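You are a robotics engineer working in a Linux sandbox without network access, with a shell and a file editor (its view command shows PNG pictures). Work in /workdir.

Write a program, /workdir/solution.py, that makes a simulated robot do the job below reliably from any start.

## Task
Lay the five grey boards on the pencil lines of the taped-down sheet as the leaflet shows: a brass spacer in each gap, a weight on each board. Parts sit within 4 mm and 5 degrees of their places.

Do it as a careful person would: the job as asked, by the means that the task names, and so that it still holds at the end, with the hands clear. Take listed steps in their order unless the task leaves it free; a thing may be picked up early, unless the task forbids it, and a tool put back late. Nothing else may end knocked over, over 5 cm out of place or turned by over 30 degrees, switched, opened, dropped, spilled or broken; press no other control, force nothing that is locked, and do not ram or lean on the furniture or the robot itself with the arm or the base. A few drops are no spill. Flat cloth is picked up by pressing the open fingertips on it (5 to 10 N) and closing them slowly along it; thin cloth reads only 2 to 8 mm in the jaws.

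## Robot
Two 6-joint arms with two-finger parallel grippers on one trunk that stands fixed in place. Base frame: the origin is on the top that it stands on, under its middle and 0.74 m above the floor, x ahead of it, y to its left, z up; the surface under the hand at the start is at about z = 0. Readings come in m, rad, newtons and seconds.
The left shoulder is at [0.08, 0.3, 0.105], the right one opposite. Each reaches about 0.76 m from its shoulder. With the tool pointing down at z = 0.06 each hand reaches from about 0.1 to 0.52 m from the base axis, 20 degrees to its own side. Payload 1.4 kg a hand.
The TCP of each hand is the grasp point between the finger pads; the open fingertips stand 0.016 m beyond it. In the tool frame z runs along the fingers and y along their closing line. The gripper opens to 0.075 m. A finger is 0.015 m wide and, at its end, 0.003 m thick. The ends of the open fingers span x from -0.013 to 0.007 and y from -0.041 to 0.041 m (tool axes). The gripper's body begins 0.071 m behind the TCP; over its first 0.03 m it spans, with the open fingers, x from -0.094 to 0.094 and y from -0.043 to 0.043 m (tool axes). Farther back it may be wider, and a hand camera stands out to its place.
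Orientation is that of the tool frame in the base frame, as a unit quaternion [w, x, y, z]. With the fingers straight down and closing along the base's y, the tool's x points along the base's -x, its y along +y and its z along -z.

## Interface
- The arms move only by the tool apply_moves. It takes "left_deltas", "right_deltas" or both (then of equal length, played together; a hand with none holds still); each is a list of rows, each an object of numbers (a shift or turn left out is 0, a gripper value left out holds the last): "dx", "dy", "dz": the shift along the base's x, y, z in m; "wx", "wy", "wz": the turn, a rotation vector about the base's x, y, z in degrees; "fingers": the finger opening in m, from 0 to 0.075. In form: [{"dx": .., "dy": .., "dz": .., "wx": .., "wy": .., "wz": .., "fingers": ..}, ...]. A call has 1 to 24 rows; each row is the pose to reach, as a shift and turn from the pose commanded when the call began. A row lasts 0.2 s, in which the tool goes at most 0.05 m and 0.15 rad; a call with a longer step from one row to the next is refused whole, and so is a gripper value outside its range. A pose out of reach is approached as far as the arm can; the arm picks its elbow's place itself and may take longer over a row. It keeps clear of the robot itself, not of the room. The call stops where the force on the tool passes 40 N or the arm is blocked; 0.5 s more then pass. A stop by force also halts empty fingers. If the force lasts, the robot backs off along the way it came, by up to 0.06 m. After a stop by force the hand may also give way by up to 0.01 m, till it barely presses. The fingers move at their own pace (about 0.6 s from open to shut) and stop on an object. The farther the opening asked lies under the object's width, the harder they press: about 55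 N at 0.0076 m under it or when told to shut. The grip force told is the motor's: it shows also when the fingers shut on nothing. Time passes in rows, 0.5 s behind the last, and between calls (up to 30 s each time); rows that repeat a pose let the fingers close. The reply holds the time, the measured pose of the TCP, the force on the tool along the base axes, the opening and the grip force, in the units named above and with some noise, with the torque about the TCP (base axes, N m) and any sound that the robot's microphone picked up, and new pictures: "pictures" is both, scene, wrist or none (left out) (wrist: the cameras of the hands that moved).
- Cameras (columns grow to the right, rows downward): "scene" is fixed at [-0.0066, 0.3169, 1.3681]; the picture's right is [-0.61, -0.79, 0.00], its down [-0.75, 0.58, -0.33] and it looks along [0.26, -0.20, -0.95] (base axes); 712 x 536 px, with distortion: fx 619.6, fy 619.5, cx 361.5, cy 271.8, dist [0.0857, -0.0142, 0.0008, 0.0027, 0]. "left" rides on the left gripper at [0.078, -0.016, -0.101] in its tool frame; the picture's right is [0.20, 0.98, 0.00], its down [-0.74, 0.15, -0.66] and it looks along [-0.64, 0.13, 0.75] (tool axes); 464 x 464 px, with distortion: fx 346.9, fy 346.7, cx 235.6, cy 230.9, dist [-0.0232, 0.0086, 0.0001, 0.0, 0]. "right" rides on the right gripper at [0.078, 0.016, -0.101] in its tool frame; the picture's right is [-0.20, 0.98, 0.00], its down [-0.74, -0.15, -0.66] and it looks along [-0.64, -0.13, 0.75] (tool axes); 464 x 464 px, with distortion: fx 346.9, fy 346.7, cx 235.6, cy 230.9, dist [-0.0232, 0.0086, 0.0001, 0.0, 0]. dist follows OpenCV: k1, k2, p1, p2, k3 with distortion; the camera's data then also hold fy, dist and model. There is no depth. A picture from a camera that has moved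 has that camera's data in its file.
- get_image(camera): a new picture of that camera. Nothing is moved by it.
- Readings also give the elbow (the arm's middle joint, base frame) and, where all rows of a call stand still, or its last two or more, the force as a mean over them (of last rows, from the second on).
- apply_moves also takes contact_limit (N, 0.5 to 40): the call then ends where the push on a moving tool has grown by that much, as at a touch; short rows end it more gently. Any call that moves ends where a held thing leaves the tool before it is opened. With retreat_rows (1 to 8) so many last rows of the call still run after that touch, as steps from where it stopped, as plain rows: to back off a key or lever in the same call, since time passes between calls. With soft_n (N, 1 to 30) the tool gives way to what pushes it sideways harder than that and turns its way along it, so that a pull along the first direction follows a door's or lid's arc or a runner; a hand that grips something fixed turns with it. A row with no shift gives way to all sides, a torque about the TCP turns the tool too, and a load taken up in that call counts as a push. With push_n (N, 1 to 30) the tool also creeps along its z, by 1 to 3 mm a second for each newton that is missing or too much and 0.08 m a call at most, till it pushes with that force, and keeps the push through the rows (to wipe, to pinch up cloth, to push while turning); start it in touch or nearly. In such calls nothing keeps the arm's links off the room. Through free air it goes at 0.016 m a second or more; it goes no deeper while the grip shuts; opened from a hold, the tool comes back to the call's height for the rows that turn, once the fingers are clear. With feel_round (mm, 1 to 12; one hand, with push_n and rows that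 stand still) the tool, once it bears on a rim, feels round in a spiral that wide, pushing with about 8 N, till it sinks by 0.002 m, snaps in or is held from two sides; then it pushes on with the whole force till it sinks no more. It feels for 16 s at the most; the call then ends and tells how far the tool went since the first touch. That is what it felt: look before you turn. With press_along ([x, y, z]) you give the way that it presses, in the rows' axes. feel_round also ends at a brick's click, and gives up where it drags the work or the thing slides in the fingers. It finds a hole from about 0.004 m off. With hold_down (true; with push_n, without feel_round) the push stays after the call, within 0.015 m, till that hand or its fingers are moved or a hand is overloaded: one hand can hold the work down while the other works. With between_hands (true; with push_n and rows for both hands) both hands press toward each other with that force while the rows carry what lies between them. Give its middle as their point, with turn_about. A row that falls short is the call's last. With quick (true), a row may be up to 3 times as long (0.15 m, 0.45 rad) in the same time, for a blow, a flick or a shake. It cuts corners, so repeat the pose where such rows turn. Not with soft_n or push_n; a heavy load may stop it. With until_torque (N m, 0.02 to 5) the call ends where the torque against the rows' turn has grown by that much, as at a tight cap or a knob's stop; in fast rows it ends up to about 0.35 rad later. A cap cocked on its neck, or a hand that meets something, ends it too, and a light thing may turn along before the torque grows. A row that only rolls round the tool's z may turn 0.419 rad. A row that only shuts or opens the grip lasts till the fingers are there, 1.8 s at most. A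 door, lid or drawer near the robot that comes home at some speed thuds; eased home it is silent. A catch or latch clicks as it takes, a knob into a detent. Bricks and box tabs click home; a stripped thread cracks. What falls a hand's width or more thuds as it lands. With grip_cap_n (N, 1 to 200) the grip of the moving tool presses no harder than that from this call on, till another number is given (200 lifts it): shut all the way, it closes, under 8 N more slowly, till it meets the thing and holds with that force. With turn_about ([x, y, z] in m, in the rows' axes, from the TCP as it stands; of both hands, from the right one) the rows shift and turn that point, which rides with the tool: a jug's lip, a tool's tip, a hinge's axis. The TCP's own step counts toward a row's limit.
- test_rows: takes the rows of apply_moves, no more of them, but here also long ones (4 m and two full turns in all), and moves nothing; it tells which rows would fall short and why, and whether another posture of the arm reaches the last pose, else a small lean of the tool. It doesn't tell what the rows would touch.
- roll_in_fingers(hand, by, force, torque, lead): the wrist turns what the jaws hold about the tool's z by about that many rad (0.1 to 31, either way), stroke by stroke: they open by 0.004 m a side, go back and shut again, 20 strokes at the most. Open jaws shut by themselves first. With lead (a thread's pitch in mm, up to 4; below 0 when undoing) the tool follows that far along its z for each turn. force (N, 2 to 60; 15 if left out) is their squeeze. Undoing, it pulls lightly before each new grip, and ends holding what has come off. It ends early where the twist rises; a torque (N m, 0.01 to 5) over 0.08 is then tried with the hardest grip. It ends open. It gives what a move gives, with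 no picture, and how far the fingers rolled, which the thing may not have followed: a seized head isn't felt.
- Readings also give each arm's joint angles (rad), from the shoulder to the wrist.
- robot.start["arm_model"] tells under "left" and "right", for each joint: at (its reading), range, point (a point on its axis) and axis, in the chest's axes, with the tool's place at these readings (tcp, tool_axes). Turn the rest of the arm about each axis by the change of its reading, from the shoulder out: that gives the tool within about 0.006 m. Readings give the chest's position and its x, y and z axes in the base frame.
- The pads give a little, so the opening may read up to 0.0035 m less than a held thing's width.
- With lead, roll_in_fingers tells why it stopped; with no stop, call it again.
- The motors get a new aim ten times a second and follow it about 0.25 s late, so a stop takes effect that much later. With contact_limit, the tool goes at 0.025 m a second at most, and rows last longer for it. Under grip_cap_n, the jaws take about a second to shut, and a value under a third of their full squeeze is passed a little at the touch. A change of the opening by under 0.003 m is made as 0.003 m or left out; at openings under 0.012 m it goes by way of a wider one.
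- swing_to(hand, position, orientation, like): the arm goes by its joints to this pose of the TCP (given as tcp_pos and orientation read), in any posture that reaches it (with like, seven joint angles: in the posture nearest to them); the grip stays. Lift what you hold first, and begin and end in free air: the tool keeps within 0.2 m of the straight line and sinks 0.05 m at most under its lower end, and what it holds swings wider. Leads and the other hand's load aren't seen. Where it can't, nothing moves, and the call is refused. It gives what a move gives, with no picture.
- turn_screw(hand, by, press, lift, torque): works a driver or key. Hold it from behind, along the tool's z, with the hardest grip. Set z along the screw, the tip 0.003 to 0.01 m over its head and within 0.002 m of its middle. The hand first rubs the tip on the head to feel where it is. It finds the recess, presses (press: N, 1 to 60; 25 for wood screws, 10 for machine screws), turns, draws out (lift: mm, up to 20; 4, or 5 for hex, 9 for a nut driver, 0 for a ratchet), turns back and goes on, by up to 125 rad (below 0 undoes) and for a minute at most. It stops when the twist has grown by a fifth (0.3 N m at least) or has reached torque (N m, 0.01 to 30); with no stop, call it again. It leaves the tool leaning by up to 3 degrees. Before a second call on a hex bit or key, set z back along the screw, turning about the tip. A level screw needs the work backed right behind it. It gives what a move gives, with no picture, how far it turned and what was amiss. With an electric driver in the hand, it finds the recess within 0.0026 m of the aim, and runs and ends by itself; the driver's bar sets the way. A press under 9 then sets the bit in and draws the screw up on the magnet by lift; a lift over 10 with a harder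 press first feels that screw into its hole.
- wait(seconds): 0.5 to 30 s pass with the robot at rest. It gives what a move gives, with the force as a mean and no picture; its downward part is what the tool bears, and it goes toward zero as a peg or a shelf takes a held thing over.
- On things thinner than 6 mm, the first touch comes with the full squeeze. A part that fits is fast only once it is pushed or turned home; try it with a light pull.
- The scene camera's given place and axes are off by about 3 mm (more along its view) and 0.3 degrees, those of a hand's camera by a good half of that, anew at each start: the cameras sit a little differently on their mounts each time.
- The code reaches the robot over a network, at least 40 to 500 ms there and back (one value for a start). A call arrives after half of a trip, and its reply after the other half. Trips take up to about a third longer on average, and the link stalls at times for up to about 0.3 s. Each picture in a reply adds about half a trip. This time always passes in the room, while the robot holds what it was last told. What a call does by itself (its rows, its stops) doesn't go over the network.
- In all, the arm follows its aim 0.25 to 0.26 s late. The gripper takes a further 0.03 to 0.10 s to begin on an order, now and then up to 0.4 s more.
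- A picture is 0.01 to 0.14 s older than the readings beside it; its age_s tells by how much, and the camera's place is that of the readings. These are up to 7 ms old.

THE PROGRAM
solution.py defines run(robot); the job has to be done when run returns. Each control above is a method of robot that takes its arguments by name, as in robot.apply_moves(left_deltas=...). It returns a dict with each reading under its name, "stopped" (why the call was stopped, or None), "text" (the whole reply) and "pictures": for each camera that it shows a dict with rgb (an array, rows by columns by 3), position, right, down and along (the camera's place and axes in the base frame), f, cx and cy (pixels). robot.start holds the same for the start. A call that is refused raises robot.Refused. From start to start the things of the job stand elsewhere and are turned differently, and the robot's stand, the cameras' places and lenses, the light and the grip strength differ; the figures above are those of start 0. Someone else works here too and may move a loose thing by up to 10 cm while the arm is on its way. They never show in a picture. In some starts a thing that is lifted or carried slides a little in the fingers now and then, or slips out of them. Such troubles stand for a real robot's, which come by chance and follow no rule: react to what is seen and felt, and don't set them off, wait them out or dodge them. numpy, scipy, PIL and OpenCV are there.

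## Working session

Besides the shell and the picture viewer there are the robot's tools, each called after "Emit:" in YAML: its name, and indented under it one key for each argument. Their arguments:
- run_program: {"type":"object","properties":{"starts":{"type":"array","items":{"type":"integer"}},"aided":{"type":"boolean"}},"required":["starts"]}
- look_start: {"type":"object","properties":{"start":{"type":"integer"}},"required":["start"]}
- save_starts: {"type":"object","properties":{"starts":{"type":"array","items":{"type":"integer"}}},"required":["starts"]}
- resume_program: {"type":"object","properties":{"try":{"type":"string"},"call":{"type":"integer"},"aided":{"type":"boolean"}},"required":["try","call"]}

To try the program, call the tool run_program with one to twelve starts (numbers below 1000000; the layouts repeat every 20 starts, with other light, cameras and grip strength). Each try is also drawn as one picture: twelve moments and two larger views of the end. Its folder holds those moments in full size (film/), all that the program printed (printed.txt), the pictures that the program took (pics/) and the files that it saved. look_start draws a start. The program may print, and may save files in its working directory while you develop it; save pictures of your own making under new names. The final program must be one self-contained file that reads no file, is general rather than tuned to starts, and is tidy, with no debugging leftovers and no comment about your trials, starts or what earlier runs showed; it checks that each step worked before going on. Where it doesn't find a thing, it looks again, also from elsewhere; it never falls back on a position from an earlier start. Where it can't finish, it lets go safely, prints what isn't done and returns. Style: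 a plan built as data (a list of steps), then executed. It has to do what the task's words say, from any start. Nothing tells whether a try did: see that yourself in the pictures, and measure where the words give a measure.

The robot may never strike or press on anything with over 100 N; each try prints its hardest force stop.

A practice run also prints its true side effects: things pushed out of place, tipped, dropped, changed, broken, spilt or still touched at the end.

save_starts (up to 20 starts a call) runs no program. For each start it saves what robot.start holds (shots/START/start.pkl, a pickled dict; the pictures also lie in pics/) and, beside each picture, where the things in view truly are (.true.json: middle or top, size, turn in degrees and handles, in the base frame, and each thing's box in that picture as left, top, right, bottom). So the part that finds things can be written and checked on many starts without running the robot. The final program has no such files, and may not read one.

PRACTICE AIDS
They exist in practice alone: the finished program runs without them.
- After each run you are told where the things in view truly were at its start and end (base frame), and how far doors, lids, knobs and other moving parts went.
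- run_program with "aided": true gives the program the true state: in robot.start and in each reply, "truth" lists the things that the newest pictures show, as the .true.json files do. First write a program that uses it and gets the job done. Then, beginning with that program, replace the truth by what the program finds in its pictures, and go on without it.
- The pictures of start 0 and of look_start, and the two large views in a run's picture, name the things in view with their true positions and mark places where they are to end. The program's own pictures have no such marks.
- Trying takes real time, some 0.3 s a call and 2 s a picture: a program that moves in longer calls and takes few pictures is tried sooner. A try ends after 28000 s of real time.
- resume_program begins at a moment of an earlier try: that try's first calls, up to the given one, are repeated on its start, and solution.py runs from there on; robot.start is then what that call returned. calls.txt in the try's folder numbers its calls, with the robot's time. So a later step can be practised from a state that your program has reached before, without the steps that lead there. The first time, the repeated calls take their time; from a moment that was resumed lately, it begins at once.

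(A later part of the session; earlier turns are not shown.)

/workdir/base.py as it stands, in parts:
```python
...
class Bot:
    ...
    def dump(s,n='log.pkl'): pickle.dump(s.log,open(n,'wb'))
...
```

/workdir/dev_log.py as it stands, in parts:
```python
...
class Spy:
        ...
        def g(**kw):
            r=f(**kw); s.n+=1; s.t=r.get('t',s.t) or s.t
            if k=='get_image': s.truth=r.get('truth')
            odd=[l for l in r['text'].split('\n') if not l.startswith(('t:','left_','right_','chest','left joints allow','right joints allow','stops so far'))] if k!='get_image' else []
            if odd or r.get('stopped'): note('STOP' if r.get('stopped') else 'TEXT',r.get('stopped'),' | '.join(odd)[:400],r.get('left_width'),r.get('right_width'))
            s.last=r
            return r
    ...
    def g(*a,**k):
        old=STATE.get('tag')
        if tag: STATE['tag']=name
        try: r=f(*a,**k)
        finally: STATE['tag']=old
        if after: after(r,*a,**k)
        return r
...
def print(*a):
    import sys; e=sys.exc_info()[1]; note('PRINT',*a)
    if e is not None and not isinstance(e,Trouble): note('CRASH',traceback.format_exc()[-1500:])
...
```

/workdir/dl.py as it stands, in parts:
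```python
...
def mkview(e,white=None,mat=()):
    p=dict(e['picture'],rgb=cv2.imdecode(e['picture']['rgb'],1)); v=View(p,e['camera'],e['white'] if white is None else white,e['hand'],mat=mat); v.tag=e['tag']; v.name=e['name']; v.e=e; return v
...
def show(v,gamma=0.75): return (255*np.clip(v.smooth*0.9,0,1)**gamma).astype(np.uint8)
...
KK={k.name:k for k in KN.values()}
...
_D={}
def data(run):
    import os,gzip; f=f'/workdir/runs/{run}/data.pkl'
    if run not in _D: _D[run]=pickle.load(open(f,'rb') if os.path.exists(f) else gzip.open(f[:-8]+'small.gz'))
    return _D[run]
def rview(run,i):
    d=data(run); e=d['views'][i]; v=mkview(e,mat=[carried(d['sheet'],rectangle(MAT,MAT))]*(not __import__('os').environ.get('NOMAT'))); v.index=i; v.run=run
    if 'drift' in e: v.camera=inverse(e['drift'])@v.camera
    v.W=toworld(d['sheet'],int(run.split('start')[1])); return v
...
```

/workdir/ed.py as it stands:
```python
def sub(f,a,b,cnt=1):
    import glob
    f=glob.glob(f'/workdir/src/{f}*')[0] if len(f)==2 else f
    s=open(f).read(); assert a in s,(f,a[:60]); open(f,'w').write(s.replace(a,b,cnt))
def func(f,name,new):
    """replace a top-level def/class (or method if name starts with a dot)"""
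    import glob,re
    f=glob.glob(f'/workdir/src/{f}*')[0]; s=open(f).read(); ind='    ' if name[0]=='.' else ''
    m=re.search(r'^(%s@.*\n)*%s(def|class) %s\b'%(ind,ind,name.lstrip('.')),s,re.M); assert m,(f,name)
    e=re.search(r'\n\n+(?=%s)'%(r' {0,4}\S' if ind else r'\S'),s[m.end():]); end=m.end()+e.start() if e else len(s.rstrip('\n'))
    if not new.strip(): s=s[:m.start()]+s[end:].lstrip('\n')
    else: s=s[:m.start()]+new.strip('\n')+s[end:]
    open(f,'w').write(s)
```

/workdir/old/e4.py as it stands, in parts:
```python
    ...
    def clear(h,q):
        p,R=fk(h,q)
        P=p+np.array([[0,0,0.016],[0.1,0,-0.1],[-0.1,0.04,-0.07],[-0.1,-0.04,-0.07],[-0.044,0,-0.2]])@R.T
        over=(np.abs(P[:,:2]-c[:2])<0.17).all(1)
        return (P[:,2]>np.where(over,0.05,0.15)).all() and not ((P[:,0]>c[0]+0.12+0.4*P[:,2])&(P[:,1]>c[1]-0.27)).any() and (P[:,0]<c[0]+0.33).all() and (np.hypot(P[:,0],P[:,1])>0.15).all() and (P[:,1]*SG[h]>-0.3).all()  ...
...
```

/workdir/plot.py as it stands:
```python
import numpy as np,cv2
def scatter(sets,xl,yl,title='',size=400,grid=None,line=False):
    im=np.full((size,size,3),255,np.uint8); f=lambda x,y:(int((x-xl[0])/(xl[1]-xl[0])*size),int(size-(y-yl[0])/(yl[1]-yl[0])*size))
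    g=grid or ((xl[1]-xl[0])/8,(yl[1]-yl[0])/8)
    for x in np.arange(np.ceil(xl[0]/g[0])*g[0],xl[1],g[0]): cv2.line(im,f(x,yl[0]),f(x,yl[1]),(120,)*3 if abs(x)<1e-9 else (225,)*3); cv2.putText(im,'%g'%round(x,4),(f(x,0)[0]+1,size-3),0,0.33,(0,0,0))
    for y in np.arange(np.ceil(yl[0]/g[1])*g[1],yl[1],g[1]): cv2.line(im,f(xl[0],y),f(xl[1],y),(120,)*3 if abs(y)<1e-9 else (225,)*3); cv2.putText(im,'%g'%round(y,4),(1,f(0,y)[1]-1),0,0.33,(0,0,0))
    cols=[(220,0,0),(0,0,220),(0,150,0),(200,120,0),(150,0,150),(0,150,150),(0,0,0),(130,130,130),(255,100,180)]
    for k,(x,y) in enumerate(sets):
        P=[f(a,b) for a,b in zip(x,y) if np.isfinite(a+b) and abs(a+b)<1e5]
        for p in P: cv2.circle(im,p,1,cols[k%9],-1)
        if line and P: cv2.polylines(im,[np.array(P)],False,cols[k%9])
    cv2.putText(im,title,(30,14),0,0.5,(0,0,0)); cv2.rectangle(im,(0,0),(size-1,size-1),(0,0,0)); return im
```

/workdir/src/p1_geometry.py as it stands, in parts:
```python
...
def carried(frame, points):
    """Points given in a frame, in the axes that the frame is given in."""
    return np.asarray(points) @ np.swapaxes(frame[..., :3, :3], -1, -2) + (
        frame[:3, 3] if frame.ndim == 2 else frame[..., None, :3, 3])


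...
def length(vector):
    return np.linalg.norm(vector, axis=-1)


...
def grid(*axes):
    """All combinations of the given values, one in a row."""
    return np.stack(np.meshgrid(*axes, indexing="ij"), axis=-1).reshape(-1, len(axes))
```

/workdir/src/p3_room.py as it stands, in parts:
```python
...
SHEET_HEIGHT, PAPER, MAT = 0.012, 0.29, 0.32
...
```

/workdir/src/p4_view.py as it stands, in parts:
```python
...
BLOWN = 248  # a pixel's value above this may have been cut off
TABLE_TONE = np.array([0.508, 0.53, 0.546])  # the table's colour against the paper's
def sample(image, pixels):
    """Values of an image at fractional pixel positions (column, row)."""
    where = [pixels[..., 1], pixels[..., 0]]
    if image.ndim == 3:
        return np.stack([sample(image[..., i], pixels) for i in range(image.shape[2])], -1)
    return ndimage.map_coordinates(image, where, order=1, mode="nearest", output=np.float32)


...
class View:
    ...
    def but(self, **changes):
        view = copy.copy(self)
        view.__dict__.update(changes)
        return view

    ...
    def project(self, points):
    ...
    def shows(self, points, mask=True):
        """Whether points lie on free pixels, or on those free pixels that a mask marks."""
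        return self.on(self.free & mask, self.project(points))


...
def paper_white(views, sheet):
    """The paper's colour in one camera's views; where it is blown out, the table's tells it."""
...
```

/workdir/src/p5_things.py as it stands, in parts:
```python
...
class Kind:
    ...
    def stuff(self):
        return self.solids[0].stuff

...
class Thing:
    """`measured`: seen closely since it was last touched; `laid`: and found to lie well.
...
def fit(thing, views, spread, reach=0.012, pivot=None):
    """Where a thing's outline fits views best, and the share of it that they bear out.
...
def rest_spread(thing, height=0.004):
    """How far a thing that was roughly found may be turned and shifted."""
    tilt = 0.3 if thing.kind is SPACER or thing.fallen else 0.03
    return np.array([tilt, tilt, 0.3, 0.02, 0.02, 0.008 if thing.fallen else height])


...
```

Emit:
run_program:
  starts: [256,261,264,265,268,270,271,277]
  aided: true

```text
start 256: the program ran to its end; ended at 1340 s after 584 calls; force stops 0; side effects: none; picture: runs/048_start256/film.png
truly, at the start (base frame, m): grey floor board middle [0.418, -0.25, 0.061], turned 0.0 degrees; long wall board middle [0.366, 0.438, 0.021], turned -86.0 degrees; long wall board middle [0.369, 0.352, 0.021], turned -87.0 degrees; short wall board middle [0.218, 0.448, 0.021], turned -93.0 degrees; short wall board middle [0.215, 0.353, 0.021], turned -85.0 degrees; brass spacer middle [0.183, -0.096, 0.021], turned 101.0 degrees; brass spacer middle [0.213, -0.219, 0.021], turned -173.0 degrees; brass spacer middle [0.238, -0.314, 0.012], turned 97.0 degrees; brass spacer middle [0.019, -0.148, 0.012], turned 149.0 degrees; large iron weight middle [0.302, -0.125, 0.022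], turned 180.0 degrees; small iron weight middle [0.335, -0.195, 0.022], turned -92.0 degrees; small iron weight middle [0.538, -0.162, 0.022], turned -123.0 degrees; small iron weight middle [0.375, -0.133, 0.022], turned 14.0 degrees; small iron weight middle [0.333, -0.283, 0.022], turned -13.0 degrees; pressing pad middle [0.365, -0.425, 0.015], turned -90.0 degrees; six-sided bottom board middle [0.23, -0.425, 0.059], turned -180.0 degrees
truly, at the end (base frame, m): grey floor board middle [0.275, 0.109, 0.013], turned -90.0 degrees; long wall board middle [0.275, 0.197, 0.013], turned -90.0 degrees; long wall board middle [0.275, 0.022, 0.013], turned -90.0 degrees; short wall board middle [0.177, 0.109, 0.013], turned -180.0 degrees; short wall board middle [0.373, 0.111, 0.013], turned -180.0 degrees; brass spacer middle [0.345, 0.111, 0.024], turned 1.0 degrees; brass spacer middle [0.275, 0.168, 0.024], turned -90.0 degrees; brass spacer middle [0.275, 0.052, 0.024], turned -90.0 degrees; brass spacer middle [0.207, 0.11, 0.024], turned -180.0 degrees; large iron weight middle [0.276, 0.111, 0.036], turned -179.0 degrees; small iron weight middle [0.275, 0.2, 0.036], turned -86.0 degrees; small iron weight middle [0.176, 0.111, 0.036], turned -75.0 degrees; small iron weight middle [0.375, 0.11, 0.036], turned 59.0 degrees; small iron weight middle [0.276, 0.021, 0.036], turned -6.0 degrees; six-sided bottom board middle [0.23, -0.425, 0.059], turned -180.0 degrees; small wall board middle [0.21, -0.565, 0.029], turned -90.0 degrees

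start 261: the program ran to its end; ended at 1402 s after 590 calls; force stops 0; side effects: none; picture: runs/048_start261/film.png
truly, at the start (base frame, m): grey floor board middle [0.515, -0.2, 0.061], turned 0.0 degrees; long wall board middle [0.471, 0.483, 0.021], turned -89.0 degrees; long wall board middle [0.472, 0.41, 0.021], turned -90.0 degrees; short wall board middle [0.324, 0.492, 0.021], turned -88.0 degrees; short wall board middle [0.32, 0.401, 0.021], turned -73.0 degrees; brass spacer middle [0.644, -0.084, 0.012], turned 133.0 degrees; brass spacer middle [0.233, -0.162, 0.012], turned 80.0 degrees; brass spacer middle [0.351, -0.05, 0.021], turned -109.0 degrees; brass spacer middle [0.201, -0.232, 0.012], turned 51.0 degrees; large iron weight middle [0.168, -0.078, 0.022], turned -25.0 degrees; small iron weight middle [0.589, -0.249, 0.022], turned 68.0 degrees; small iron weight middle [0.325, -0.279, 0.022], turned -2.0 degrees; small iron weight middle [0.184, 0.05, 0.022], turned -151.0 degrees; small iron weight middle [0.421, -0.224, 0.022], turned 63.0 degrees; six-sided bottom board middle [0.33, -0.375, 0.059], turned -180.0 degrees; pressing pad middle [0.465, -0.375, 0.015], turned -90.0 degrees
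truly, at the end (base frame, m): grey floor board middle [0.375, 0.16, 0.013], turned -90.0 degrees; long wall board middle [0.373, 0.248, 0.013], turned -90.0 degrees; long wall board middle [0.375, 0.071, 0.013], turned -90.0 degrees; short wall board middle [0.278, 0.16, 0.013], turned 180.0 degrees; short wall board middle [0.472, 0.16, 0.013], turned 180.0 degrees; brass spacer middle [0.306, 0.158, 0.024], turned -179.0 degrees; brass spacer middle [0.375, 0.22, 0.024], turned 90.0 degrees; brass spacer middle [0.443, 0.159, 0.024], turned 0.0 degrees; brass spacer middle [0.373, 0.101, 0.024], turned 89.0 degrees; large iron weight middle [0.375, 0.159, 0.036], turned -16.0 degrees; small iron weight middle [0.276, 0.161, 0.036], turned 68.0 degrees; small iron weight middle [0.374, 0.071, 0.036], turned -179.0 degrees; small iron weight middle [0.474, 0.16, 0.036], turned -115.0 degrees; small iron weight middle [0.376, 0.249, 0.036], turned 58.0 degrees; small wall board middle [0.31, -0.515, 0.029], turned -90.0 degrees; six-sided bottom board middle [0.33, -0.375, 0.059], turned -180.0 degrees

start 264: the program ran to its end; ended at 1293 s after 620 calls; force stops 0; side effects: none; picture: runs/048_start264/film.png
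truly, at the start (base frame, m): grey floor board middle [0.465, -0.35, 0.061], turned 0.0 degrees; long wall board middle [0.419, 0.344, 0.021], turned -92.0 degrees; long wall board middle [0.422, 0.25, 0.021], turned -92.0 degrees; short wall board middle [0.279, 0.346, 0.021], turned -87.0 degrees; short wall board middle [0.279, 0.243, 0.021], turned -88.0 degrees; brass spacer middle [0.425, -0.226, 0.012], turned 3.0 degrees; brass spacer middle [0.522, -0.235, 0.012], turned 149.0 degrees; brass spacer middle [0.399, -0.409, 0.012], turned -1.0 degrees; large iron weight middle [0.367, -0.282, 0.022], turned 84.0 degrees; small iron weight middle [0.154, -0.211, 0.022], turned 126.0 degrees; small iron weight middle [0.621, -0.322, 0.022], turned -77.0 degrees; small iron weight middle [0.623, -0.231, 0.022], turned 63.0 degrees; small iron weight middle [0.158, -0.375, 0.022], turned 100.0 degrees; pressing pad middle [0.415, -0.525, 0.015], turned -90.0 degrees; six-sided bottom board middle [0.28, -0.525, 0.059], turned -180.0 degrees; leaflet middle [0.594, 0.04, 0.133], turned -90.0 degrees
truly, at the end (base frame, m): grey floor board middle [0.326, 0.009, 0.013], turned -90.0 degrees; long wall board middle [0.325, 0.096, 0.013], turned -90.0 degrees; long wall board middle [0.325, -0.078, 0.013], turned -90.0 degrees; short wall board middle [0.228, 0.01, 0.013], turned -180.0 degrees; short wall board middle [0.424, 0.009, 0.013], turned -180.0 degrees; brass spacer middle [0.324, 0.068, 0.024], turned -90.0 degrees; brass spacer middle [0.326, -0.05, 0.024], turned 90.0 degrees; brass spacer middle [0.256, 0.01, 0.024], turned -180.0 degrees; brass spacer middle [0.394, 0.009, 0.024], turned 179.0 degrees; large iron weight middle [0.326, 0.009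, 0.036], turned 87.0 degrees; small iron weight middle [0.425, 0.009, 0.036], turned -162.0 degrees; small iron weight middle [0.325, -0.077, 0.036], turned -80.0 degrees; small iron weight middle [0.226, 0.01, 0.036], turned 74.0 degrees; small iron weight middle [0.325, 0.098, 0.036], turned 2.0 degrees; six-sided bottom board middle [0.28, -0.525, 0.059], turned -180.0 degrees; small wall board middle [0.26, -0.665, 0.029], turned -90.0 degrees

start 265: the program ran to its end; ended at 1323 s after 645 calls; force stops 0; side effects: none; picture: runs/048_start265/film.png
truly, at the start (base frame, m): grey floor board middle [0.515, -0.1, 0.061], turned 0.0 degrees; long wall board middle [0.469, 0.592, 0.021], turned -86.0 degrees; long wall board middle [0.472, 0.498, 0.021], turned -89.0 degrees; short wall board middle [0.324, 0.586, 0.021], turned -89.0 degrees; short wall board middle [0.332, 0.495, 0.021], turned -92.0 degrees; brass spacer middle [0.661, 0.024, 0.012], turned -96.0 degrees; brass spacer middle [0.155, -0.17, 0.012], turned -157.0 degrees; brass spacer middle [0.64, -0.135, 0.012], turned -9.0 degrees; brass spacer middle [0.411, 0.017, 0.012], turned 88.0 degrees; large iron weight middle [0.501, 0.053, 0.022], turned -92.0 degrees; small iron weight middle [0.397, -0.131, 0.022], turned 11.0 degrees; small iron weight middle [0.403, -0.056, 0.022], turned 72.0 degrees; small iron weight middle [0.114, 0.004, 0.022], turned 17.0 degrees; small iron weight middle [0.45, -0.189, 0.022], turned -170.0 degrees; six-sided bottom board middle [0.33, -0.275, 0.059], turned -180.0 degrees; pressing pad middle [0.465, -0.275, 0.015], turned -90.0 degrees
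truly, at the end (base frame, m): grey floor board middle [0.374, 0.26, 0.013], turned -90.0 degrees; long wall board middle [0.376, 0.347, 0.013], turned -90.0 degrees; long wall board middle [0.375, 0.172, 0.013], turned -91.0 degrees; short wall board middle [0.277, 0.259, 0.013], turned -180.0 degrees; short wall board middle [0.47, 0.26, 0.013], turned 180.0 degrees; brass spacer middle [0.305, 0.26, 0.024], turned 179.0 degrees; brass spacer middle [0.375, 0.317, 0.024], turned 89.0 degrees; brass spacer middle [0.375, 0.202, 0.024], turned 90.0 degrees; brass spacer middle [0.442, 0.261, 0.024], turned 179.0 degrees; large iron weight middle [0.376, 0.258, 0.036], turned -94.0 degrees; small iron weight middle [0.376, 0.171, 0.036], turned 9.0 degrees; small iron weight middle [0.376, 0.348, 0.036], turned 86.0 degrees; small iron weight middle [0.474, 0.259, 0.036], turned 86.0 degrees; small iron weight middle [0.278, 0.262, 0.036], turned -179.0 degrees; small wall board middle [0.31, -0.415, 0.029], turned -90.0 degrees; small wall board middle [0.346, -0.415, 0.029], turned -90.0 degrees

start 268: the program ran to its end; ended at 1812 s after 696 calls; force stops 0; side effects: none; picture: runs/048_start268/film.png
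truly, at the start (base frame, m): grey floor board middle [0.515, -0.3, 0.061], turned 0.0 degrees; long wall board middle [0.469, 0.385, 0.021], turned -91.0 degrees; long wall board middle [0.464, 0.305, 0.021], turned -84.0 degrees; short wall board middle [0.324, 0.382, 0.021], turned -91.0 degrees; short wall board middle [0.322, 0.3, 0.021], turned -87.0 degrees; brass spacer middle [0.453, -0.248, 0.012], turned 1.0 degrees; brass spacer middle [0.385, -0.15, 0.009], turned 180.0 degrees; brass spacer middle [0.09, -0.112, 0.012], turned 112.0 degrees; brass spacer middle [0.236, -0.398, 0.012], turned -111.0 degrees; large iron weight middle [0.61, -0.344, 0.022], turned 112.0 degrees; small iron weight middle [0.467, -0.38, 0.022], turned -154.0 degrees; small iron weight middle [0.115, -0.174, 0.022], turned -150.0 degrees; small iron weight middle [0.444, -0.139, 0.022], turned 179.0 degrees; small iron weight middle [0.398, -0.262, 0.022], turned -9.0 degrees; six-sided bottom board middle [0.33, -0.475, 0.059], turned -180.0 degrees; small wall board middle [0.31, -0.615, 0.029], turned -90.0 degrees
truly, at the end (base frame, m): grey floor board middle [0.376, 0.06, 0.013], turned -90.0 degrees; long wall board middle [0.375, 0.148, 0.013], turned -90.0 degrees; long wall board middle [0.375, -0.026, 0.013], turned -90.0 degrees; short wall board middle [0.279, 0.06, 0.013], turned 180.0 degrees; short wall board middle [0.473, 0.058, 0.013], turned -180.0 degrees; brass spacer middle [0.444, 0.059, 0.024], turned -179.0 degrees; brass spacer middle [0.308, 0.061, 0.024], turned 0.0 degrees; brass spacer middle [0.375, 0.119, 0.024], turned -90.0 degrees; brass spacer middle [0.376, 0.002, 0.024], turned 90.0 degrees; large iron weight middle [0.375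, 0.061, 0.036], turned -179.0 degrees; small iron weight middle [0.375, 0.148, 0.036], turned -91.0 degrees; small iron weight middle [0.277, 0.06, 0.036], turned 142.0 degrees; small iron weight middle [0.473, 0.061, 0.036], turned 177.0 degrees; small iron weight middle [0.375, -0.029, 0.036], turned -1.0 degrees; six-sided bottom board middle [0.33, -0.475, 0.059], turned -180.0 degrees; small wall board middle [0.31, -0.615, 0.029], turned -90.0 degrees

start 270: the program ran to its end; ended at 1593 s after 696 calls; force stops 0; side effects: none; picture: runs/048_start270/film.png
truly, at the start (base frame, m): grey floor board middle [0.515, -0.35, 0.061], turned 0.0 degrees; long wall board middle [0.472, 0.34, 0.021], turned -88.0 degrees; long wall board middle [0.47, 0.248, 0.021], turned -96.0 degrees; short wall board middle [0.326, 0.336, 0.021], turned -85.0 degrees; short wall board middle [0.322, 0.248, 0.021], turned -80.0 degrees; brass spacer middle [0.336, -0.166, 0.009], turned 104.0 degrees; brass spacer middle [0.169, -0.114, 0.012], turned 42.0 degrees; brass spacer middle [0.391, -0.428, 0.012], turned -71.0 degrees; brass spacer middle [0.189, -0.375, 0.012], turned -126.0 degrees; large iron weight middle [0.586, -0.241, 0.022], turned 57.0 degrees; small iron weight middle [0.683, -0.296, 0.022], turned -47.0 degrees; small iron weight middle [0.555, -0.43, 0.022], turned 170.0 degrees; small iron weight middle [0.463, -0.172, 0.022], turned -140.0 degrees; small iron weight middle [0.442, -0.23, 0.022], turned -124.0 degrees; six-sided bottom board middle [0.33, -0.525, 0.059], turned -180.0 degrees; pressing pad middle [0.465, -0.525, 0.015], turned -90.0 degrees
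truly, at the end (base frame, m): grey floor board middle [0.375, 0.01, 0.013], turned -90.0 degrees; long wall board middle [0.376, 0.098, 0.013], turned -90.0 degrees; long wall board middle [0.374, -0.078, 0.013], turned -90.0 degrees; short wall board middle [0.277, 0.009, 0.013], turned -180.0 degrees; short wall board middle [0.471, 0.01, 0.013], turned -180.0 degrees; brass spacer middle [0.306, 0.01, 0.024], turned -180.0 degrees; brass spacer middle [0.443, 0.01, 0.024], turned 1.0 degrees; brass spacer middle [0.376, 0.07, 0.024], turned -89.0 degrees; brass spacer middle [0.373, -0.049, 0.024], turned -89.0 degrees; large iron weight middle [0.374, 0.01, 0.036], turned 65.0 degrees; small iron weight middle [0.275, 0.012, 0.036], turned -42.0 degrees; small iron weight middle [0.374, -0.079, 0.036], turned 172.0 degrees; small iron weight middle [0.472, 0.008, 0.036], turned -138.0 degrees; small iron weight middle [0.374, 0.099, 0.036], turned -118.0 degrees; six-sided bottom board middle [0.33, -0.525, 0.059], turned -180.0 degrees; small wall board middle [0.31, -0.665, 0.029], turned -90.0 degrees

start 271: the program ran to its end; ended at 2212 s after 844 calls; force stops 0; side effects: none; picture: runs/048_start271/film.png
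truly, at the start (base frame, m): grey floor board middle [0.515, -0.1, 0.061], turned 0.0 degrees; long wall board middle [0.476, 0.593, 0.021], turned -91.0 degrees; long wall board middle [0.472, 0.5, 0.021], turned -92.0 degrees; short wall board middle [0.318, 0.585, 0.021], turned -83.0 degrees; short wall board middle [0.312, 0.491, 0.021], turned -90.0 degrees; brass spacer middle [0.337, -0.015, 0.021], turned 35.0 degrees; brass spacer middle [0.439, -0.114, 0.012], turned -178.0 degrees; brass spacer middle [0.401, -0.183, 0.012], turned -90.0 degrees; large iron weight middle [0.426, -0.01, 0.022], turned 66.0 degrees; small iron weight middle [0.433, 0.071, 0.022], turned -10.0 degrees; small iron weight middle [0.649, -0.028, 0.022], turned 133.0 degrees; small iron weight middle [0.537, 0.014, 0.022], turned -41.0 degrees; six-sided bottom board middle [0.33, -0.275, 0.059], turned -180.0 degrees; pressing pad middle [0.465, -0.275, 0.015], turned -90.0 degrees; small wall board middle [0.382, -0.415, 0.029], turned -90.0 degrees; small wall board middle [0.418, -0.415, 0.029], turned -90.0 degrees
truly, at the end (base frame, m): grey floor board middle [0.37, 0.269, 0.013], turned -94.0 degrees; long wall board middle [0.476, 0.593, 0.021], turned -91.0 degrees; long wall board middle [0.472, 0.5, 0.021], turned -92.0 degrees; short wall board middle [0.318, 0.585, 0.021], turned -83.0 degrees; short wall board middle [0.312, 0.491, 0.021], turned -90.0 degrees; brass spacer middle [0.337, -0.015, 0.021], turned 35.0 degrees; brass spacer middle [0.439, -0.114, 0.012], turned -178.0 degrees; brass spacer middle [0.401, -0.183, 0.012], turned -90.0 degrees; large iron weight middle [0.426, -0.01, 0.022], turned 66.0 degrees; small iron weight middle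 [0.234, -0.05, 0.022], turned -173.0 degrees; small iron weight middle [0.433, 0.071, 0.022], turned -10.0 degrees; small iron weight middle [0.649, -0.028, 0.022], turned 133.0 degrees; small iron weight middle [0.537, 0.014, 0.022], turned -41.0 degrees; small wall board middle [0.31, -0.415, 0.029], turned -90.0 degrees; small wall board middle [0.346, -0.415, 0.029], turned -90.0 degrees; small wall board middle [0.382, -0.415, 0.029], turned -90.0 degrees

start 277: the program ran to its end; ended at 1603 s after 629 calls; force stops 0; side effects: none; picture: runs/048_start277/film.png
truly, at the start (base frame, m): grey floor board middle [0.415, -0.15, 0.061], turned 0.0 degrees; long wall board middle [0.372, 0.54, 0.021], turned -88.0 degrees; long wall board middle [0.372, 0.45, 0.021], turned -92.0 degrees; short wall board middle [0.222, 0.54, 0.021], turned -91.0 degrees; short wall board middle [0.22, 0.457, 0.021], turned -87.0 degrees; brass spacer middle [0.493, -0.032, 0.012], turned -153.0 degrees; brass spacer middle [0.338, -0.023, 0.012], turned -113.0 degrees; brass spacer middle [0.086, -0.108, 0.012], turned 99.0 degrees; brass spacer middle [0.348, -0.157, 0.012], turned 91.0 degrees; large iron weight middle [0.497, -0.23, 0.022], turned -23.0 degrees; small iron weight middle [0.297, -0.088, 0.022], turned 91.0 degrees; small iron weight middle [0.04, 0.12, 0.022], turned -23.0 degrees; pressing pad middle [0.365, -0.325, 0.015], turned -90.0 degrees; leaflet middle [0.544, 0.24, 0.133], turned -90.0 degrees; six-sided bottom board middle [0.23, -0.325, 0.059], turned -180.0 degrees; small wall board middle [0.39, -0.465, 0.029], turned -90.0 degrees
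truly, at the end (base frame, m): grey floor board middle [0.275, 0.21, 0.013], turned -90.0 degrees; long wall board middle [0.275, 0.297, 0.013], turned -90.0 degrees; long wall board middle [0.274, 0.121, 0.013], turned -90.0 degrees; short wall board middle [0.179, 0.21, 0.013], turned 0.0 degrees; short wall board middle [0.372, 0.21, 0.013], turned -180.0 degrees; brass spacer middle [0.207, 0.211, 0.024], turned -180.0 degrees; brass spacer middle [0.275, 0.267, 0.024], turned -90.0 degrees; brass spacer middle [0.275, 0.149, 0.024], turned -90.0 degrees; brass spacer middle [0.344, 0.209, 0.024], turned -180.0 degrees; large iron weight middle [0.273, 0.21, 0.036], turned -13.0 degrees; small iron weight middle [0.276, 0.122, 0.036], turned -155.0 degrees; small iron weight middle [0.176, 0.211, 0.036], turned -58.0 degrees; small iron weight middle [0.374, 0.21, 0.036], turned -79.0 degrees; small iron weight middle [0.275, 0.299, 0.036], turned 79.0 degrees; small wall board middle [0.282, -0.465, 0.029], turned -90.0 degrees; six-sided bottom board middle [0.23, -0.325, 0.059], turned -180.0 degrees
```

```bash
cd /workdir; python ev.py 048_start271 | cut -c1-260; awk '$1>=90 && $1<=190' runs/048_start271/events.txt | cut -c1-170
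```

```text
 stock10
121 flboM: Rc10t30w2 l53(.87,1mm,1°) w1.8 put l55(.36,8mm,3°) !the floor board is not where it was thought to be stock12 stock9 stock11 l106(.31,1mm,1°) !the floor board is not where it was thought to be stock10 stock11 l125(.53,1mm,0°) => 2.36 [-4.3 8.4 -0.2]
306 flboM: l127(.33,1mm,1°) !the floor board is not where it was thought to be stock10 !PRINT fallen short wall [347.7 403.8 32.3] t56 stock9 stock9 stock10 !no floor board was found stock10 stock9 stock11 l272(.30,3mm,3°) !the floor board is not where it was 
  121    268 stock 53 fbo lwe ssp ssp ssp ssp swe swe swe swe
  121    268 ADVANCE floor board (middle)
  121    268 MOVE floor board [513.5 -103.8 60.6] right cost 10 tilt 30 w 0.0023 final
  125    304   fit locate floor board [53, 54] 0.87 [-0.4 0.3 0.4] [-0.7 0.4 0.1]
  131    320   picked, width 0.0018
  145    360   put
  151    378   fit locate floor board [55, 56] 0.36 [-4.6 6.7 0.0] [0.8 -0.5 -3.3]
  151    378 PRINT lay floor board (middle): the floor board is not where it was thought to be
  161    392 stock 61 lwa lwe ssp ssp ssp ssp swa swa swe swe swe swe
  190    462 stock 75 lwe ssp ssp ssp ssp swe swe swe swe
```

```bash
cd /workdir && cat t86.py; python t86.py 048_start271 55 56 106 125
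```

```text
from dl import *
run=sys.argv[1]; d=data(run); ims=[]
for i in map(int,sys.argv[2:]):
    f=next(f for f in d['fits'] if i in f[2]); th=Thing(KK[f[1]],f[4]); row=[]
    for k in f[2]:
        v=rview(run,k); row.append(overlay(v,[th],th.middle,90,2)); t=truething(v,th.kind,th.middle)
    if t: print(i,'fit',(bbmid(th)*1e3).round(1),'yaw %.0f'%(np.arctan2(th.pose[1,0],th.pose[0,0])/DEG),'tilt %.0f'%(np.arccos(th.pose[2,2])/DEG),'true',(bbmid(t)*1e3).round(1),t.t['yaw'],t.t['tilt'])
    ims.append(np.vstack(row))
cv2.imwrite('v/a.png',np.hstack(ims)[...,::-1])
55 fit [369.4 262.7  13.2] yaw -3 tilt 1 true [369. 265.  13.] -94.0 0
56 fit [369.4 262.7  13.2] yaw -3 tilt 1 true [369. 265.  13.] -94.0 0
106 fit [369.9 266.2  12.9] yaw -3 tilt 1 true [369. 265.  13.] -94.0 0
125 fit [369.7 264.4  12.9] yaw -4 tilt 0 true [369. 265.  13.] -94.0 0
```

View /workdir/v/a.png

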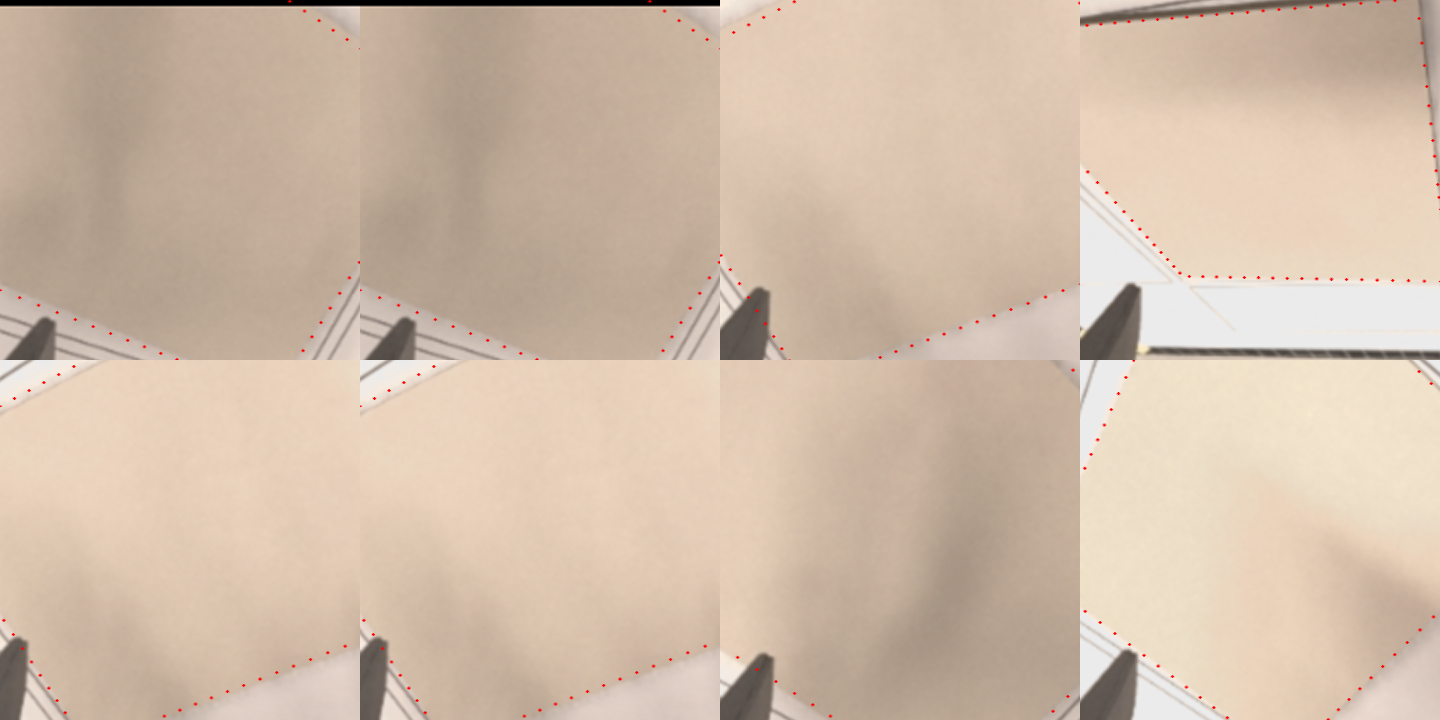

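```bash
cd /workdir && sed -n 147,175p src/p4_view.py; cat > t180.py <<'EOF'
from dl import *
run=sys.argv[1]; d=data(run); ims=[]
for nm in('left','right'):
    print(nm,d[nm]['white']); row=[]
    for i,e in enumerate(d['views']):
        if e['tag']=='calibrate' and e['name']==nm: row.append(cv2.resize(cv2.imdecode(e['picture']['rgb'],1),(190,190),interpolation=cv2.INTER_AREA))
    ims.append(np.hstack(row[:10]))
row=[cv2.resize(cv2.imdecode(d['views'][i]['picture']['rgb'],1),(190,190),interpolation=cv2.INTER_AREA) for i in (24,26,28,30,32,55,56,106,125,126)]
cv2.imwrite('v/a.png',np.vstack(ims+[np.hstack(row)])[...,::-1])
EOF
python t180.py 048_start271
```

```text
def paper_white(views, sheet):
    """The paper's colour in one camera's views; where it is blown out, the table's tells it."""
    spots = grid(np.arange(-0.35, 0.16, 0.01), np.arange(-0.35, 0.35, 0.01), [0])
    points, out = carried(sheet, spots), np.abs(spots).max(1)
    colours = np.array([sample(view.picture["rgb"], view.project(points)) for view in views])
    shown = np.array([view.shows(points) for view in views])
    paper = np.vstack([colours[shown & (out < 0.125)], [200] * 3])
    white = np.median(paper[paper.sum(1) >= np.percentile(paper.sum(1), 60)], axis=0)
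    red, green, blue = np.moveaxis(colours / white, -1, 0)
    table = shown & (out > MAT / 2 + 0.01) & (green > 0.4) & (green < 0.8) & (red < 1.08 * blue)
    if white.max() < BLOWN or not table.any():
        return white
    return np.median(colours[table], axis=0) / TABLE_TONE


def refine(start, measure, spread, reaches):
    """Fit a pose to picture measurements, which are sought less and less far from it.

    `spread` tells how far the pose may well be turned and shifted, and goes on for any further
    unknowns. `measure(pose, reach, *further)` gives slopes, misses and weights.
    """
    change, hold = np.zeros(len(spread)), 1 / np.asarray(spread) ** 2
    for reach in reaches:
        slopes, misses, weights = measure(nudged(start, change[:6]), reach, *change[6:])
        change += np.linalg.solve(slopes.T * weights @ slopes + np.diag(hold),
                                  slopes.T * weights @ misses - hold * change)
    return nudged(start, change[:6]), change[6:]


left [254.89 254.88 254.49]
right [224.1  215.64 208.33]
```

View /workdir/v/a.png

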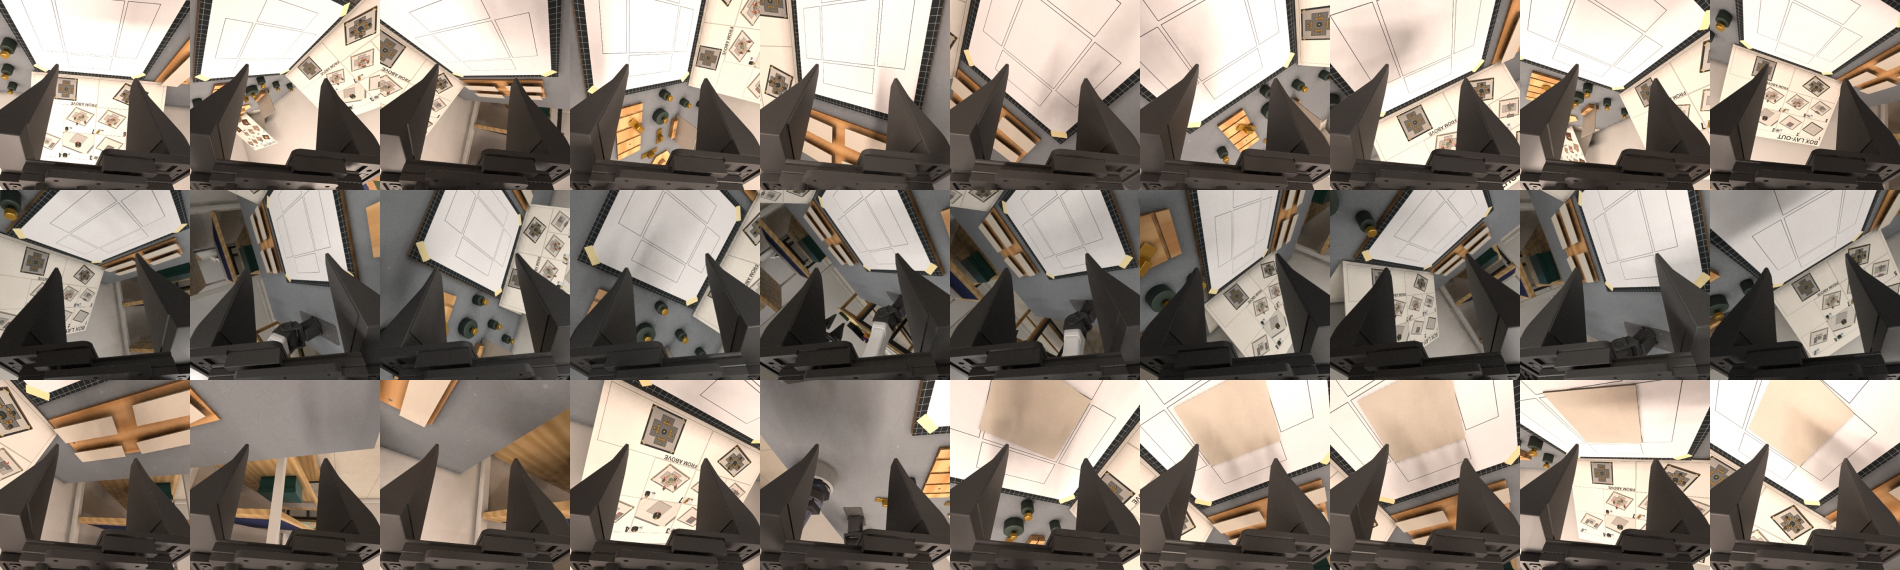

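```bash
cd /workdir && head -8 runs/048_start271/events.txt | cut -c1-200; cat > t181.py <<'EOF'
from dl import *
run=sys.argv[1]; d=data(run); sheet=d['sheet']; S=d['left']['sightings']
E=[e for e in d['views'] if e['tag']=='calibrate' and e['name']=='left']; print(len(E),len(S))
views=[mkview(e,white=248).but(camera=next(s[2] for s in S if length(s[0]-e['joints'])<1e-6)) for e in E if any(length(s[0]-e['joints'])<1e-6 for s in S)]
print(paper_white(views,sheet))
spots = grid(np.arange(-0.35, 0.16, 0.01), np.arange(-0.35, 0.35, 0.01), [0])
points, out = carried(sheet, spots), np.abs(spots).max(1)
for v in views:
    c=sample(v.picture['rgb'],v.project(points)); s=v.shows(points)&(out>.17); g=s&(c[:,1]>102)&(c[:,1]<204)
    print(s.sum(),g.sum(),np.percentile(c[g,0]/c[g,2],[0,10,50]) if g.any() else '')
EOF
python t181.py 048_start271
```

```text
   27     60 calibrated left 12
   51    114 calibrated right 22
  121    268 stock 53 fbo lwe ssp ssp ssp ssp swe swe swe swe
  121    268 ADVANCE floor board (middle)
  121    268 MOVE floor board [513.5 -103.8 60.6] right cost 10 tilt 30 w 0.0023 final
  125    304   fit locate floor board [53, 54] 0.87 [-0.4 0.3 0.4] [-0.7 0.4 0.1]
  131    320   picked, width 0.0018
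  145    360   put
11 10
[254.89 254.88 254.49]
205 136 [1.1  1.11 1.13]
295 165 [1.09 1.11 1.12]
515 277 [1.1  1.12 1.21]
344 199 [1.1  1.12 2.11]
320 218 [1.1  1.11 1.34]
467 365 [1.1  1.11 1.12]
133 59 [1.1  1.12 1.14]
314 207 [1.1  1.11 1.13]
410 281 [1.11 1.12 1.34]
533 383 [1.09 1.11 1.12]
```

```bash
cd /workdir && python - <<'EOF'
from ed import *
sub('p4','''    table = shown & (out > MAT / 2 + 0.01) & (green > 0.4) & (green < 0.8) & (red < 1.08 * blue)
    if white.max() < BLOWN or not table.any():
        return white
    return np.median(colours[table], axis=0) / TABLE_TONE
''','''    around = shown & (out > MAT / 2 + 0.01) & (green > 0.4) & (green < 0.85)
    if white.max() < BLOWN or not around.any():
        return white
    table = around & (red - blue < np.percentile((red - blue)[around], 20) + 0.035)
    return np.median(colours[table], axis=0) / TABLE_TONE
''')
EOF
cat > t182.py <<'EOF'
from dl import *
import dl,os,multiprocessing as mp
def one(run):
    d=data(run); out=[]
    if d['sheet'] is None: return out
    for nm in('left','right','scene'):
        if nm=='scene':
            E=[e for e in d['views'] if e['name']=='scene']
            if not E or E[-1]['white'] is None: continue
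            views=[mkview(E[0],white=248)]; old=E[-1]['white']
        else:
            S=d[nm]['sightings']; old=d[nm]['white']
            views=[mkview(e,white=248).but(camera=next(s[2] for s in S if length(s[0]-e['joints'])<1e-6)) for e in d['views'] if e['tag']=='calibrate' and e['name']==nm and any(length(s[0]-e['joints'])<1e-6 for s in S)]
        if not views: continue
        new=paper_white(views,d['sheet']); dl.BLOWN=0; forced=paper_white(views,d['sheet']); dl.BLOWN=248
        pts=carried(d['sheet'],grid(*[np.arange(-.12,.121,.01)]*2,[0])); c=np.vstack([sample(v.picture['rgb'],v.project(pts))[v.shows(pts)] for v in views]); c=c[(c.max(1)<245)&(c[:,1]>.6*new[1])]
        out.append((run,nm,old,new,forced,np.median(np.log(c[:,0]/c[:,2])) if len(c)>30 else np.nan))
    dl._D.clear(); return out
runs=[r for r in sorted(os.listdir('runs')) if r[:3]>='036' and os.path.exists(f'runs/{r}/data.pkl')]
with mp.Pool(2) as p: R=sum(p.map(one,runs,1),[])
pickle.dump(R,open('whites.pkl','wb')); w=lambda c:np.log(c[0]/c[2]); print(len(R))
print('green',np.percentile([r[3][1] for r in R],[0,2,10,50,90,98,100]),'cast',np.percentile([w(r[3]) for r in R],[0,2,10,50,90,98,100]))
print('forced-paper',np.nanpercentile([w(r[4])-r[5] for r in R],[0,2,10,50,90,98,100])*100)
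for r in R:
    if abs(r[2]-r[3]).max()>4 or abs(w(r[4])-r[5])>.02: print(r[0],r[1],r[2].round(),r[3].round(),'%.3f %.3f %.3f'%(w(r[3]),w(r[4]),r[5]))
EOF
OMP_NUM_THREADS=1 python t182.py
```

```text
194
green [122.56 177.04 187.44 209.85 247.32 278.88 316.41] cast [-0.15 -0.14 -0.09 -0.    0.08  0.12  0.18]
forced-paper [-10.55  -2.64  -1.48   0.3    1.92   2.88   6.99]
036_start200 right [248. 254. 272.] [242. 247. 265.] -0.091 -0.091 -0.083
036_start210 left [218. 227. 236.] [218. 227. 236.] -0.083 -0.111 -0.087
036_start246 left [171. 178. 191.] [171. 178. 191.] -0.115 -0.137 -0.110
037_start200 right [248. 254. 271.] [242. 247. 265.] -0.092 -0.092 -0.084
037_start210 left [219. 229. 239.] [219. 229. 239.] -0.086 -0.110 -0.087
037_start220 right [221. 221. 229.] [221. 221. 229.] -0.033 -0.009 -0.030
037_start229 left [230. 237. 234.] [230. 237. 234.] -0.017 0.010 -0.014
037_start229 right [262. 248. 232.] [262. 248. 232.] 0.119 0.119 0.093
037_start229 scene [199. 194. 185.] [199. 194. 185.] 0.073 0.101 0.079
038_start226 scene [210. 206. 209.] [203. 198. 201.] 0.009 0.016 0.012
038_start257 right [191. 194. 193.] [191. 194. 193.] -0.012 0.013 -0.011
040_start201 left [240. 233. 222.] [240. 233. 222.] 0.077 0.109 0.081
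040_start201 right [232. 218. 202.] [232. 218. 202.] 0.140 0.174 0.143
040_start201 scene [218. 205. 189.] [218. 205. 189.] 0.140 0.180 0.142
040_start205 right [210. 203. 193.] [210. 203. 193.] 0.085 0.115 0.086
040_start206 scene [200. 192. 196.] [206. 197. 200.] 0.027 0.029 0.030
040_start209 left [195. 200. 201.] [195. 200. 201.] -0.026 -0.048 -0.027
040_start211 left [213. 229. 244.] [213. 229. 244.] -0.135 -0.179 -0.140
040_start211 right [205. 206. 212.] [205. 206. 212.] -0.031 -0.059 -0.035
040_start211 scene [253. 266. 281.] [253. 266. 281.] -0.106 -0.106 -0.084
040_start216 left [223. 237. 251.] [223. 237. 252.] -0.120 -0.120 -0.091
040_start216 scene [207. 227. 241.] [207. 227. 241.] -0.150 -0.178 -0.151
041_start213 scene [198. 194. 189.] [194. 189. 185.] 0.046 0.051 0.050
043_start212 left [294. 281. 271.] [294. 281. 271.] 0.082 0.082 0.042
043_start222 left [337. 317. 307.] [337. 316. 306.] 0.095 0.095 0.025
043_start222 scene [222. 223. 220.] [222. 223. 220.] 0.006 0.032 0.009
044_start240 scene [191. 189. 185.] [178. 176. 172.] 0.033 0.039 0.144
046_start221 right [212. 201. 186.] [212. 201. 186.] 0.133 0.158 0.134
046_start242 right [179. 179. 183.] [179. 179. 183.] -0.020 0.002 -0.019
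046_start250 left [204. 210. 220.] [204. 210. 220.] -0.075 -0.094 -0.074
047_start254 right [272. 278. 287.] [273. 278. 288.] -0.056 -0.056 -0.084
047_start254 scene [239. 230. 233.] [246. 242. 244.] 0.009 0.030 nan
047_start263 right [205. 193. 186.] [205. 193. 186.] 0.097 0.120 0.098
047_start269 left [234. 242. 269.] [234. 243. 270.] -0.141 -0.141 -0.115
047_start269 scene [269. 274. 296.] [265. 270. 291.] -0.096 -0.096 -0.077
048_start264 right [191. 181. 172.] [191. 181. 172.] 0.106 0.132 0.110
048_start271 left [255. 255. 254.] [305. 274. 253.] 0.185 0.185 0.162
```

```bash
cd /workdir && cat > t183.py <<'EOF'
from dl import *
run='048_start271'; d=data(run)
for e in d['views']:
    if e['name']=='left': e['white']=np.array([305,274,253.])
for f in d['fits'][1:6]:
    V=[rview(run,k) for k in f[2]]; th=Thing(KK[f[1]],f[3]); print(f[2],'%.2f'%fit(th,V,rest_spread(th,.0003),.03)[1])
ims=[]
for i in (24,28,32,55,125,126):
    v=rview(run,i); im=show(v); m=im//3
    for k,c in dict(card=(255,0,0),table=(0,0,255),brass=(255,255,0),iron=(0,255,0),wood=(160,90,0)).items(): m[v.stuff[k]&v.free]=c
    ims.append(cv2.resize(np.vstack([im,m]),None,fx=.65,fy=.65,interpolation=cv2.INTER_AREA))
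cv2.imwrite('v/a.png',np.hstack(ims)[...,::-1])
EOF
OMP_NUM_THREADS=1 python t183.py; OMP_NUM_THREADS=1 python t74.py 048 | head -8; cat evs.sh; W=150 ./evs.sh 048 256 261 264 265 268 270 277
```

```text
[55, 56] 0.86
[106, 107] 0.84
[125, 126] 0.87
[127, 128] 0.81
[272, 273] 0.85
                fbom    lwem    lwar    lwal    swaf    swan    sspf    sspl    sspr    sspn    swef    swel    swer    swen
048_start256 1.0/0.7 1.4/1.2 2.0/2.2 1.0/0.9 2.2/2.2 2.2/2.0 2.2/1.6 0.0/0.4 0.0/0.6 0.0/0.6 1.0/1.5 1.0/0.5 1.0/0.8 1.0/0.9
048_start261 0.0/0.3 1.0/0.7 3.0/2.5 2.8/3.2 1.0/1.4 1.0/1.2 1.0/0.8 2.0/2.3 2.2/2.1 2.2/1.6 0.0/0.4 1.0/0.6 1.0/1.5 1.0/1.0
048_start264 1.4/1.7 1.4/1.4 2.0/2.4 0.0/0.5 3.2/2.9 1.0/1.0 1.4/1.0 1.0/0.9 2.2/2.3 1.0/1.0 1.4/1.7 1.0/1.1 2.0/1.9 0.0/0.5
048_start265 1.0/1.7 2.2/1.7 2.0/2.4 1.4/1.2 1.0/0.7 2.2/2.1 1.4/1.2 1.0/0.6 0.0/0.7 2.0/1.6 1.0/1.1 1.4/1.5 1.0/1.2 2.8/2.1
048_start268 1.0/0.9 1.0/0.9 0.0/0.3 2.0/1.7 2.8/2.4 0.0/0.5 1.4/1.0 1.0/1.6 1.0/0.5 1.4/2.5 1.4/1.7 1.0/0.4 0.0/0.5 1.0/1.5
048_start270 0.0/0.7 1.0/0.5 2.2/2.8 2.2/1.8 0.0/4.1 2.2/2.8 0.0/0.7 2.2/1.5 2.2/2.1 1.0/2.0 2.8/2.0 1.0/1.0 1.0/0.5 2.2/1.9
048_start277 0.0/0.6 2.0/1.8 3.2/2.0 1.0/0.5 1.0/1.0 0.0/0.3 1.4/0.3 1.0/0.6 3.0/2.1 1.0/1.0 0.0/0.6 0.0/0.5 1.4/1.5 1.0/0.7
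#!/bin/bash
# evs.sh RUNPREFIX starts... : trouble lines only
p=$1; shift
for s in "$@"; do echo "== $s"; python ev.py ${p}_start$s 0 99999 40 | sed -E -e 's/the left arm stopped short \(dropped\)//g' -e 's/=> ([0-9.]*) \[[^]]*\] \[[^]]*\]/=>\1/g' -e 's/NOWAY (left|right) \[[^]]*\] \[[^]]*\]/NW/g' -e 's/<[0-9]+ TEXT None heard: thud[^>]*>/thud/g' -e 's/PRINT //g; s/the (left|right) //g; s/the fingers did not get hold of the [a-z]* [a-z]*/nohold/g; s/ is not where it was thought to be/ gone/g' | grep -E "!|END|CRASH" | cut -c1-${W:-260}; done
== 256
172 laweM: Rc2t20w18 l61(.46,2mm,2°) !the large weight gone stock14
391 spR: Rc10t9w12 l121(.95,3mm,1°) w11.5 <402 STOP stopped in row 5 (right hand): the > !arm stopped short (stopped in row 5 (right hand): the held t
570 REVIEW stock14 flagged !All steps are done. END 173 views
== 261
557 REVIEW stock14 flagged 5 6 7 12 l171(.88,1mm,1°) =>0.61 l173(.80,2mm,2°) =>0.80 l175(.87,1mm,1°) =>0.35 l177(.90,1mm,4°) =>0.53 !All steps are don
== 264
600 REVIEW stock14 flagged 5 6 7 l180(.91,1mm,0°) =>0.61 l182(.90,0mm,2°) =>0.12 l184(.85,1mm,0°) =>0.73 !All steps are done. END 186 views
== 265
621 REVIEW stock14 flagged 5 10 11 12 l192(.87,0mm,1°) =>0.60 l194(.89,0mm,1°) =>0.28 l196(.90,1mm,3°) =>0.13 l198(.91,0mm,5°) =>0.17 !All steps are d
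== 268
109 flboM: Rc22t7w2 l49(.75,1mm,0°) w1.9 <119 STOP stopped in row 9 (right hand): the > !arm stopped short (stopped in row 9 (right hand): the held t 
291 shwaF: Lc118t0w50 l93(.94,1mm,0°) w49.6 <301 STOP stopped in row 22 (left hand): the > !arm stopped short (stopped in row 22 (left hand): the held
383 spF: Rc7t28w12 l120(.47,1mm,0°) !the spacer gone stock14
672 REVIEW stock14 flagged 7 13 l202(.80,1mm,0°) =>0.61 l204(.92,1mm,10°) =>0.54 !All steps are done. END 206 views
== 270
396 spL: Rc6t18w12 l125(.00,0mm,0°) !the spacer gone stock14
501 spN: Lc8t48w12 l151(.37,5mm,8°) !the spacer gone stock14 l158(.89,1mm,2°) =>0.58
669 REVIEW stock14 flagged 5 7 8 13 15 l204(.70,1mm,0°) =>0.70 l206(.67,3mm,0°) =>1.02 l208(.82,0mm,1°) =>0.70 l210(.91,0mm,3°) =>0.46 l212(.87,1mm,1°
== 277
622 REVIEW stock14 flagged !All steps are done. END 190 views
```

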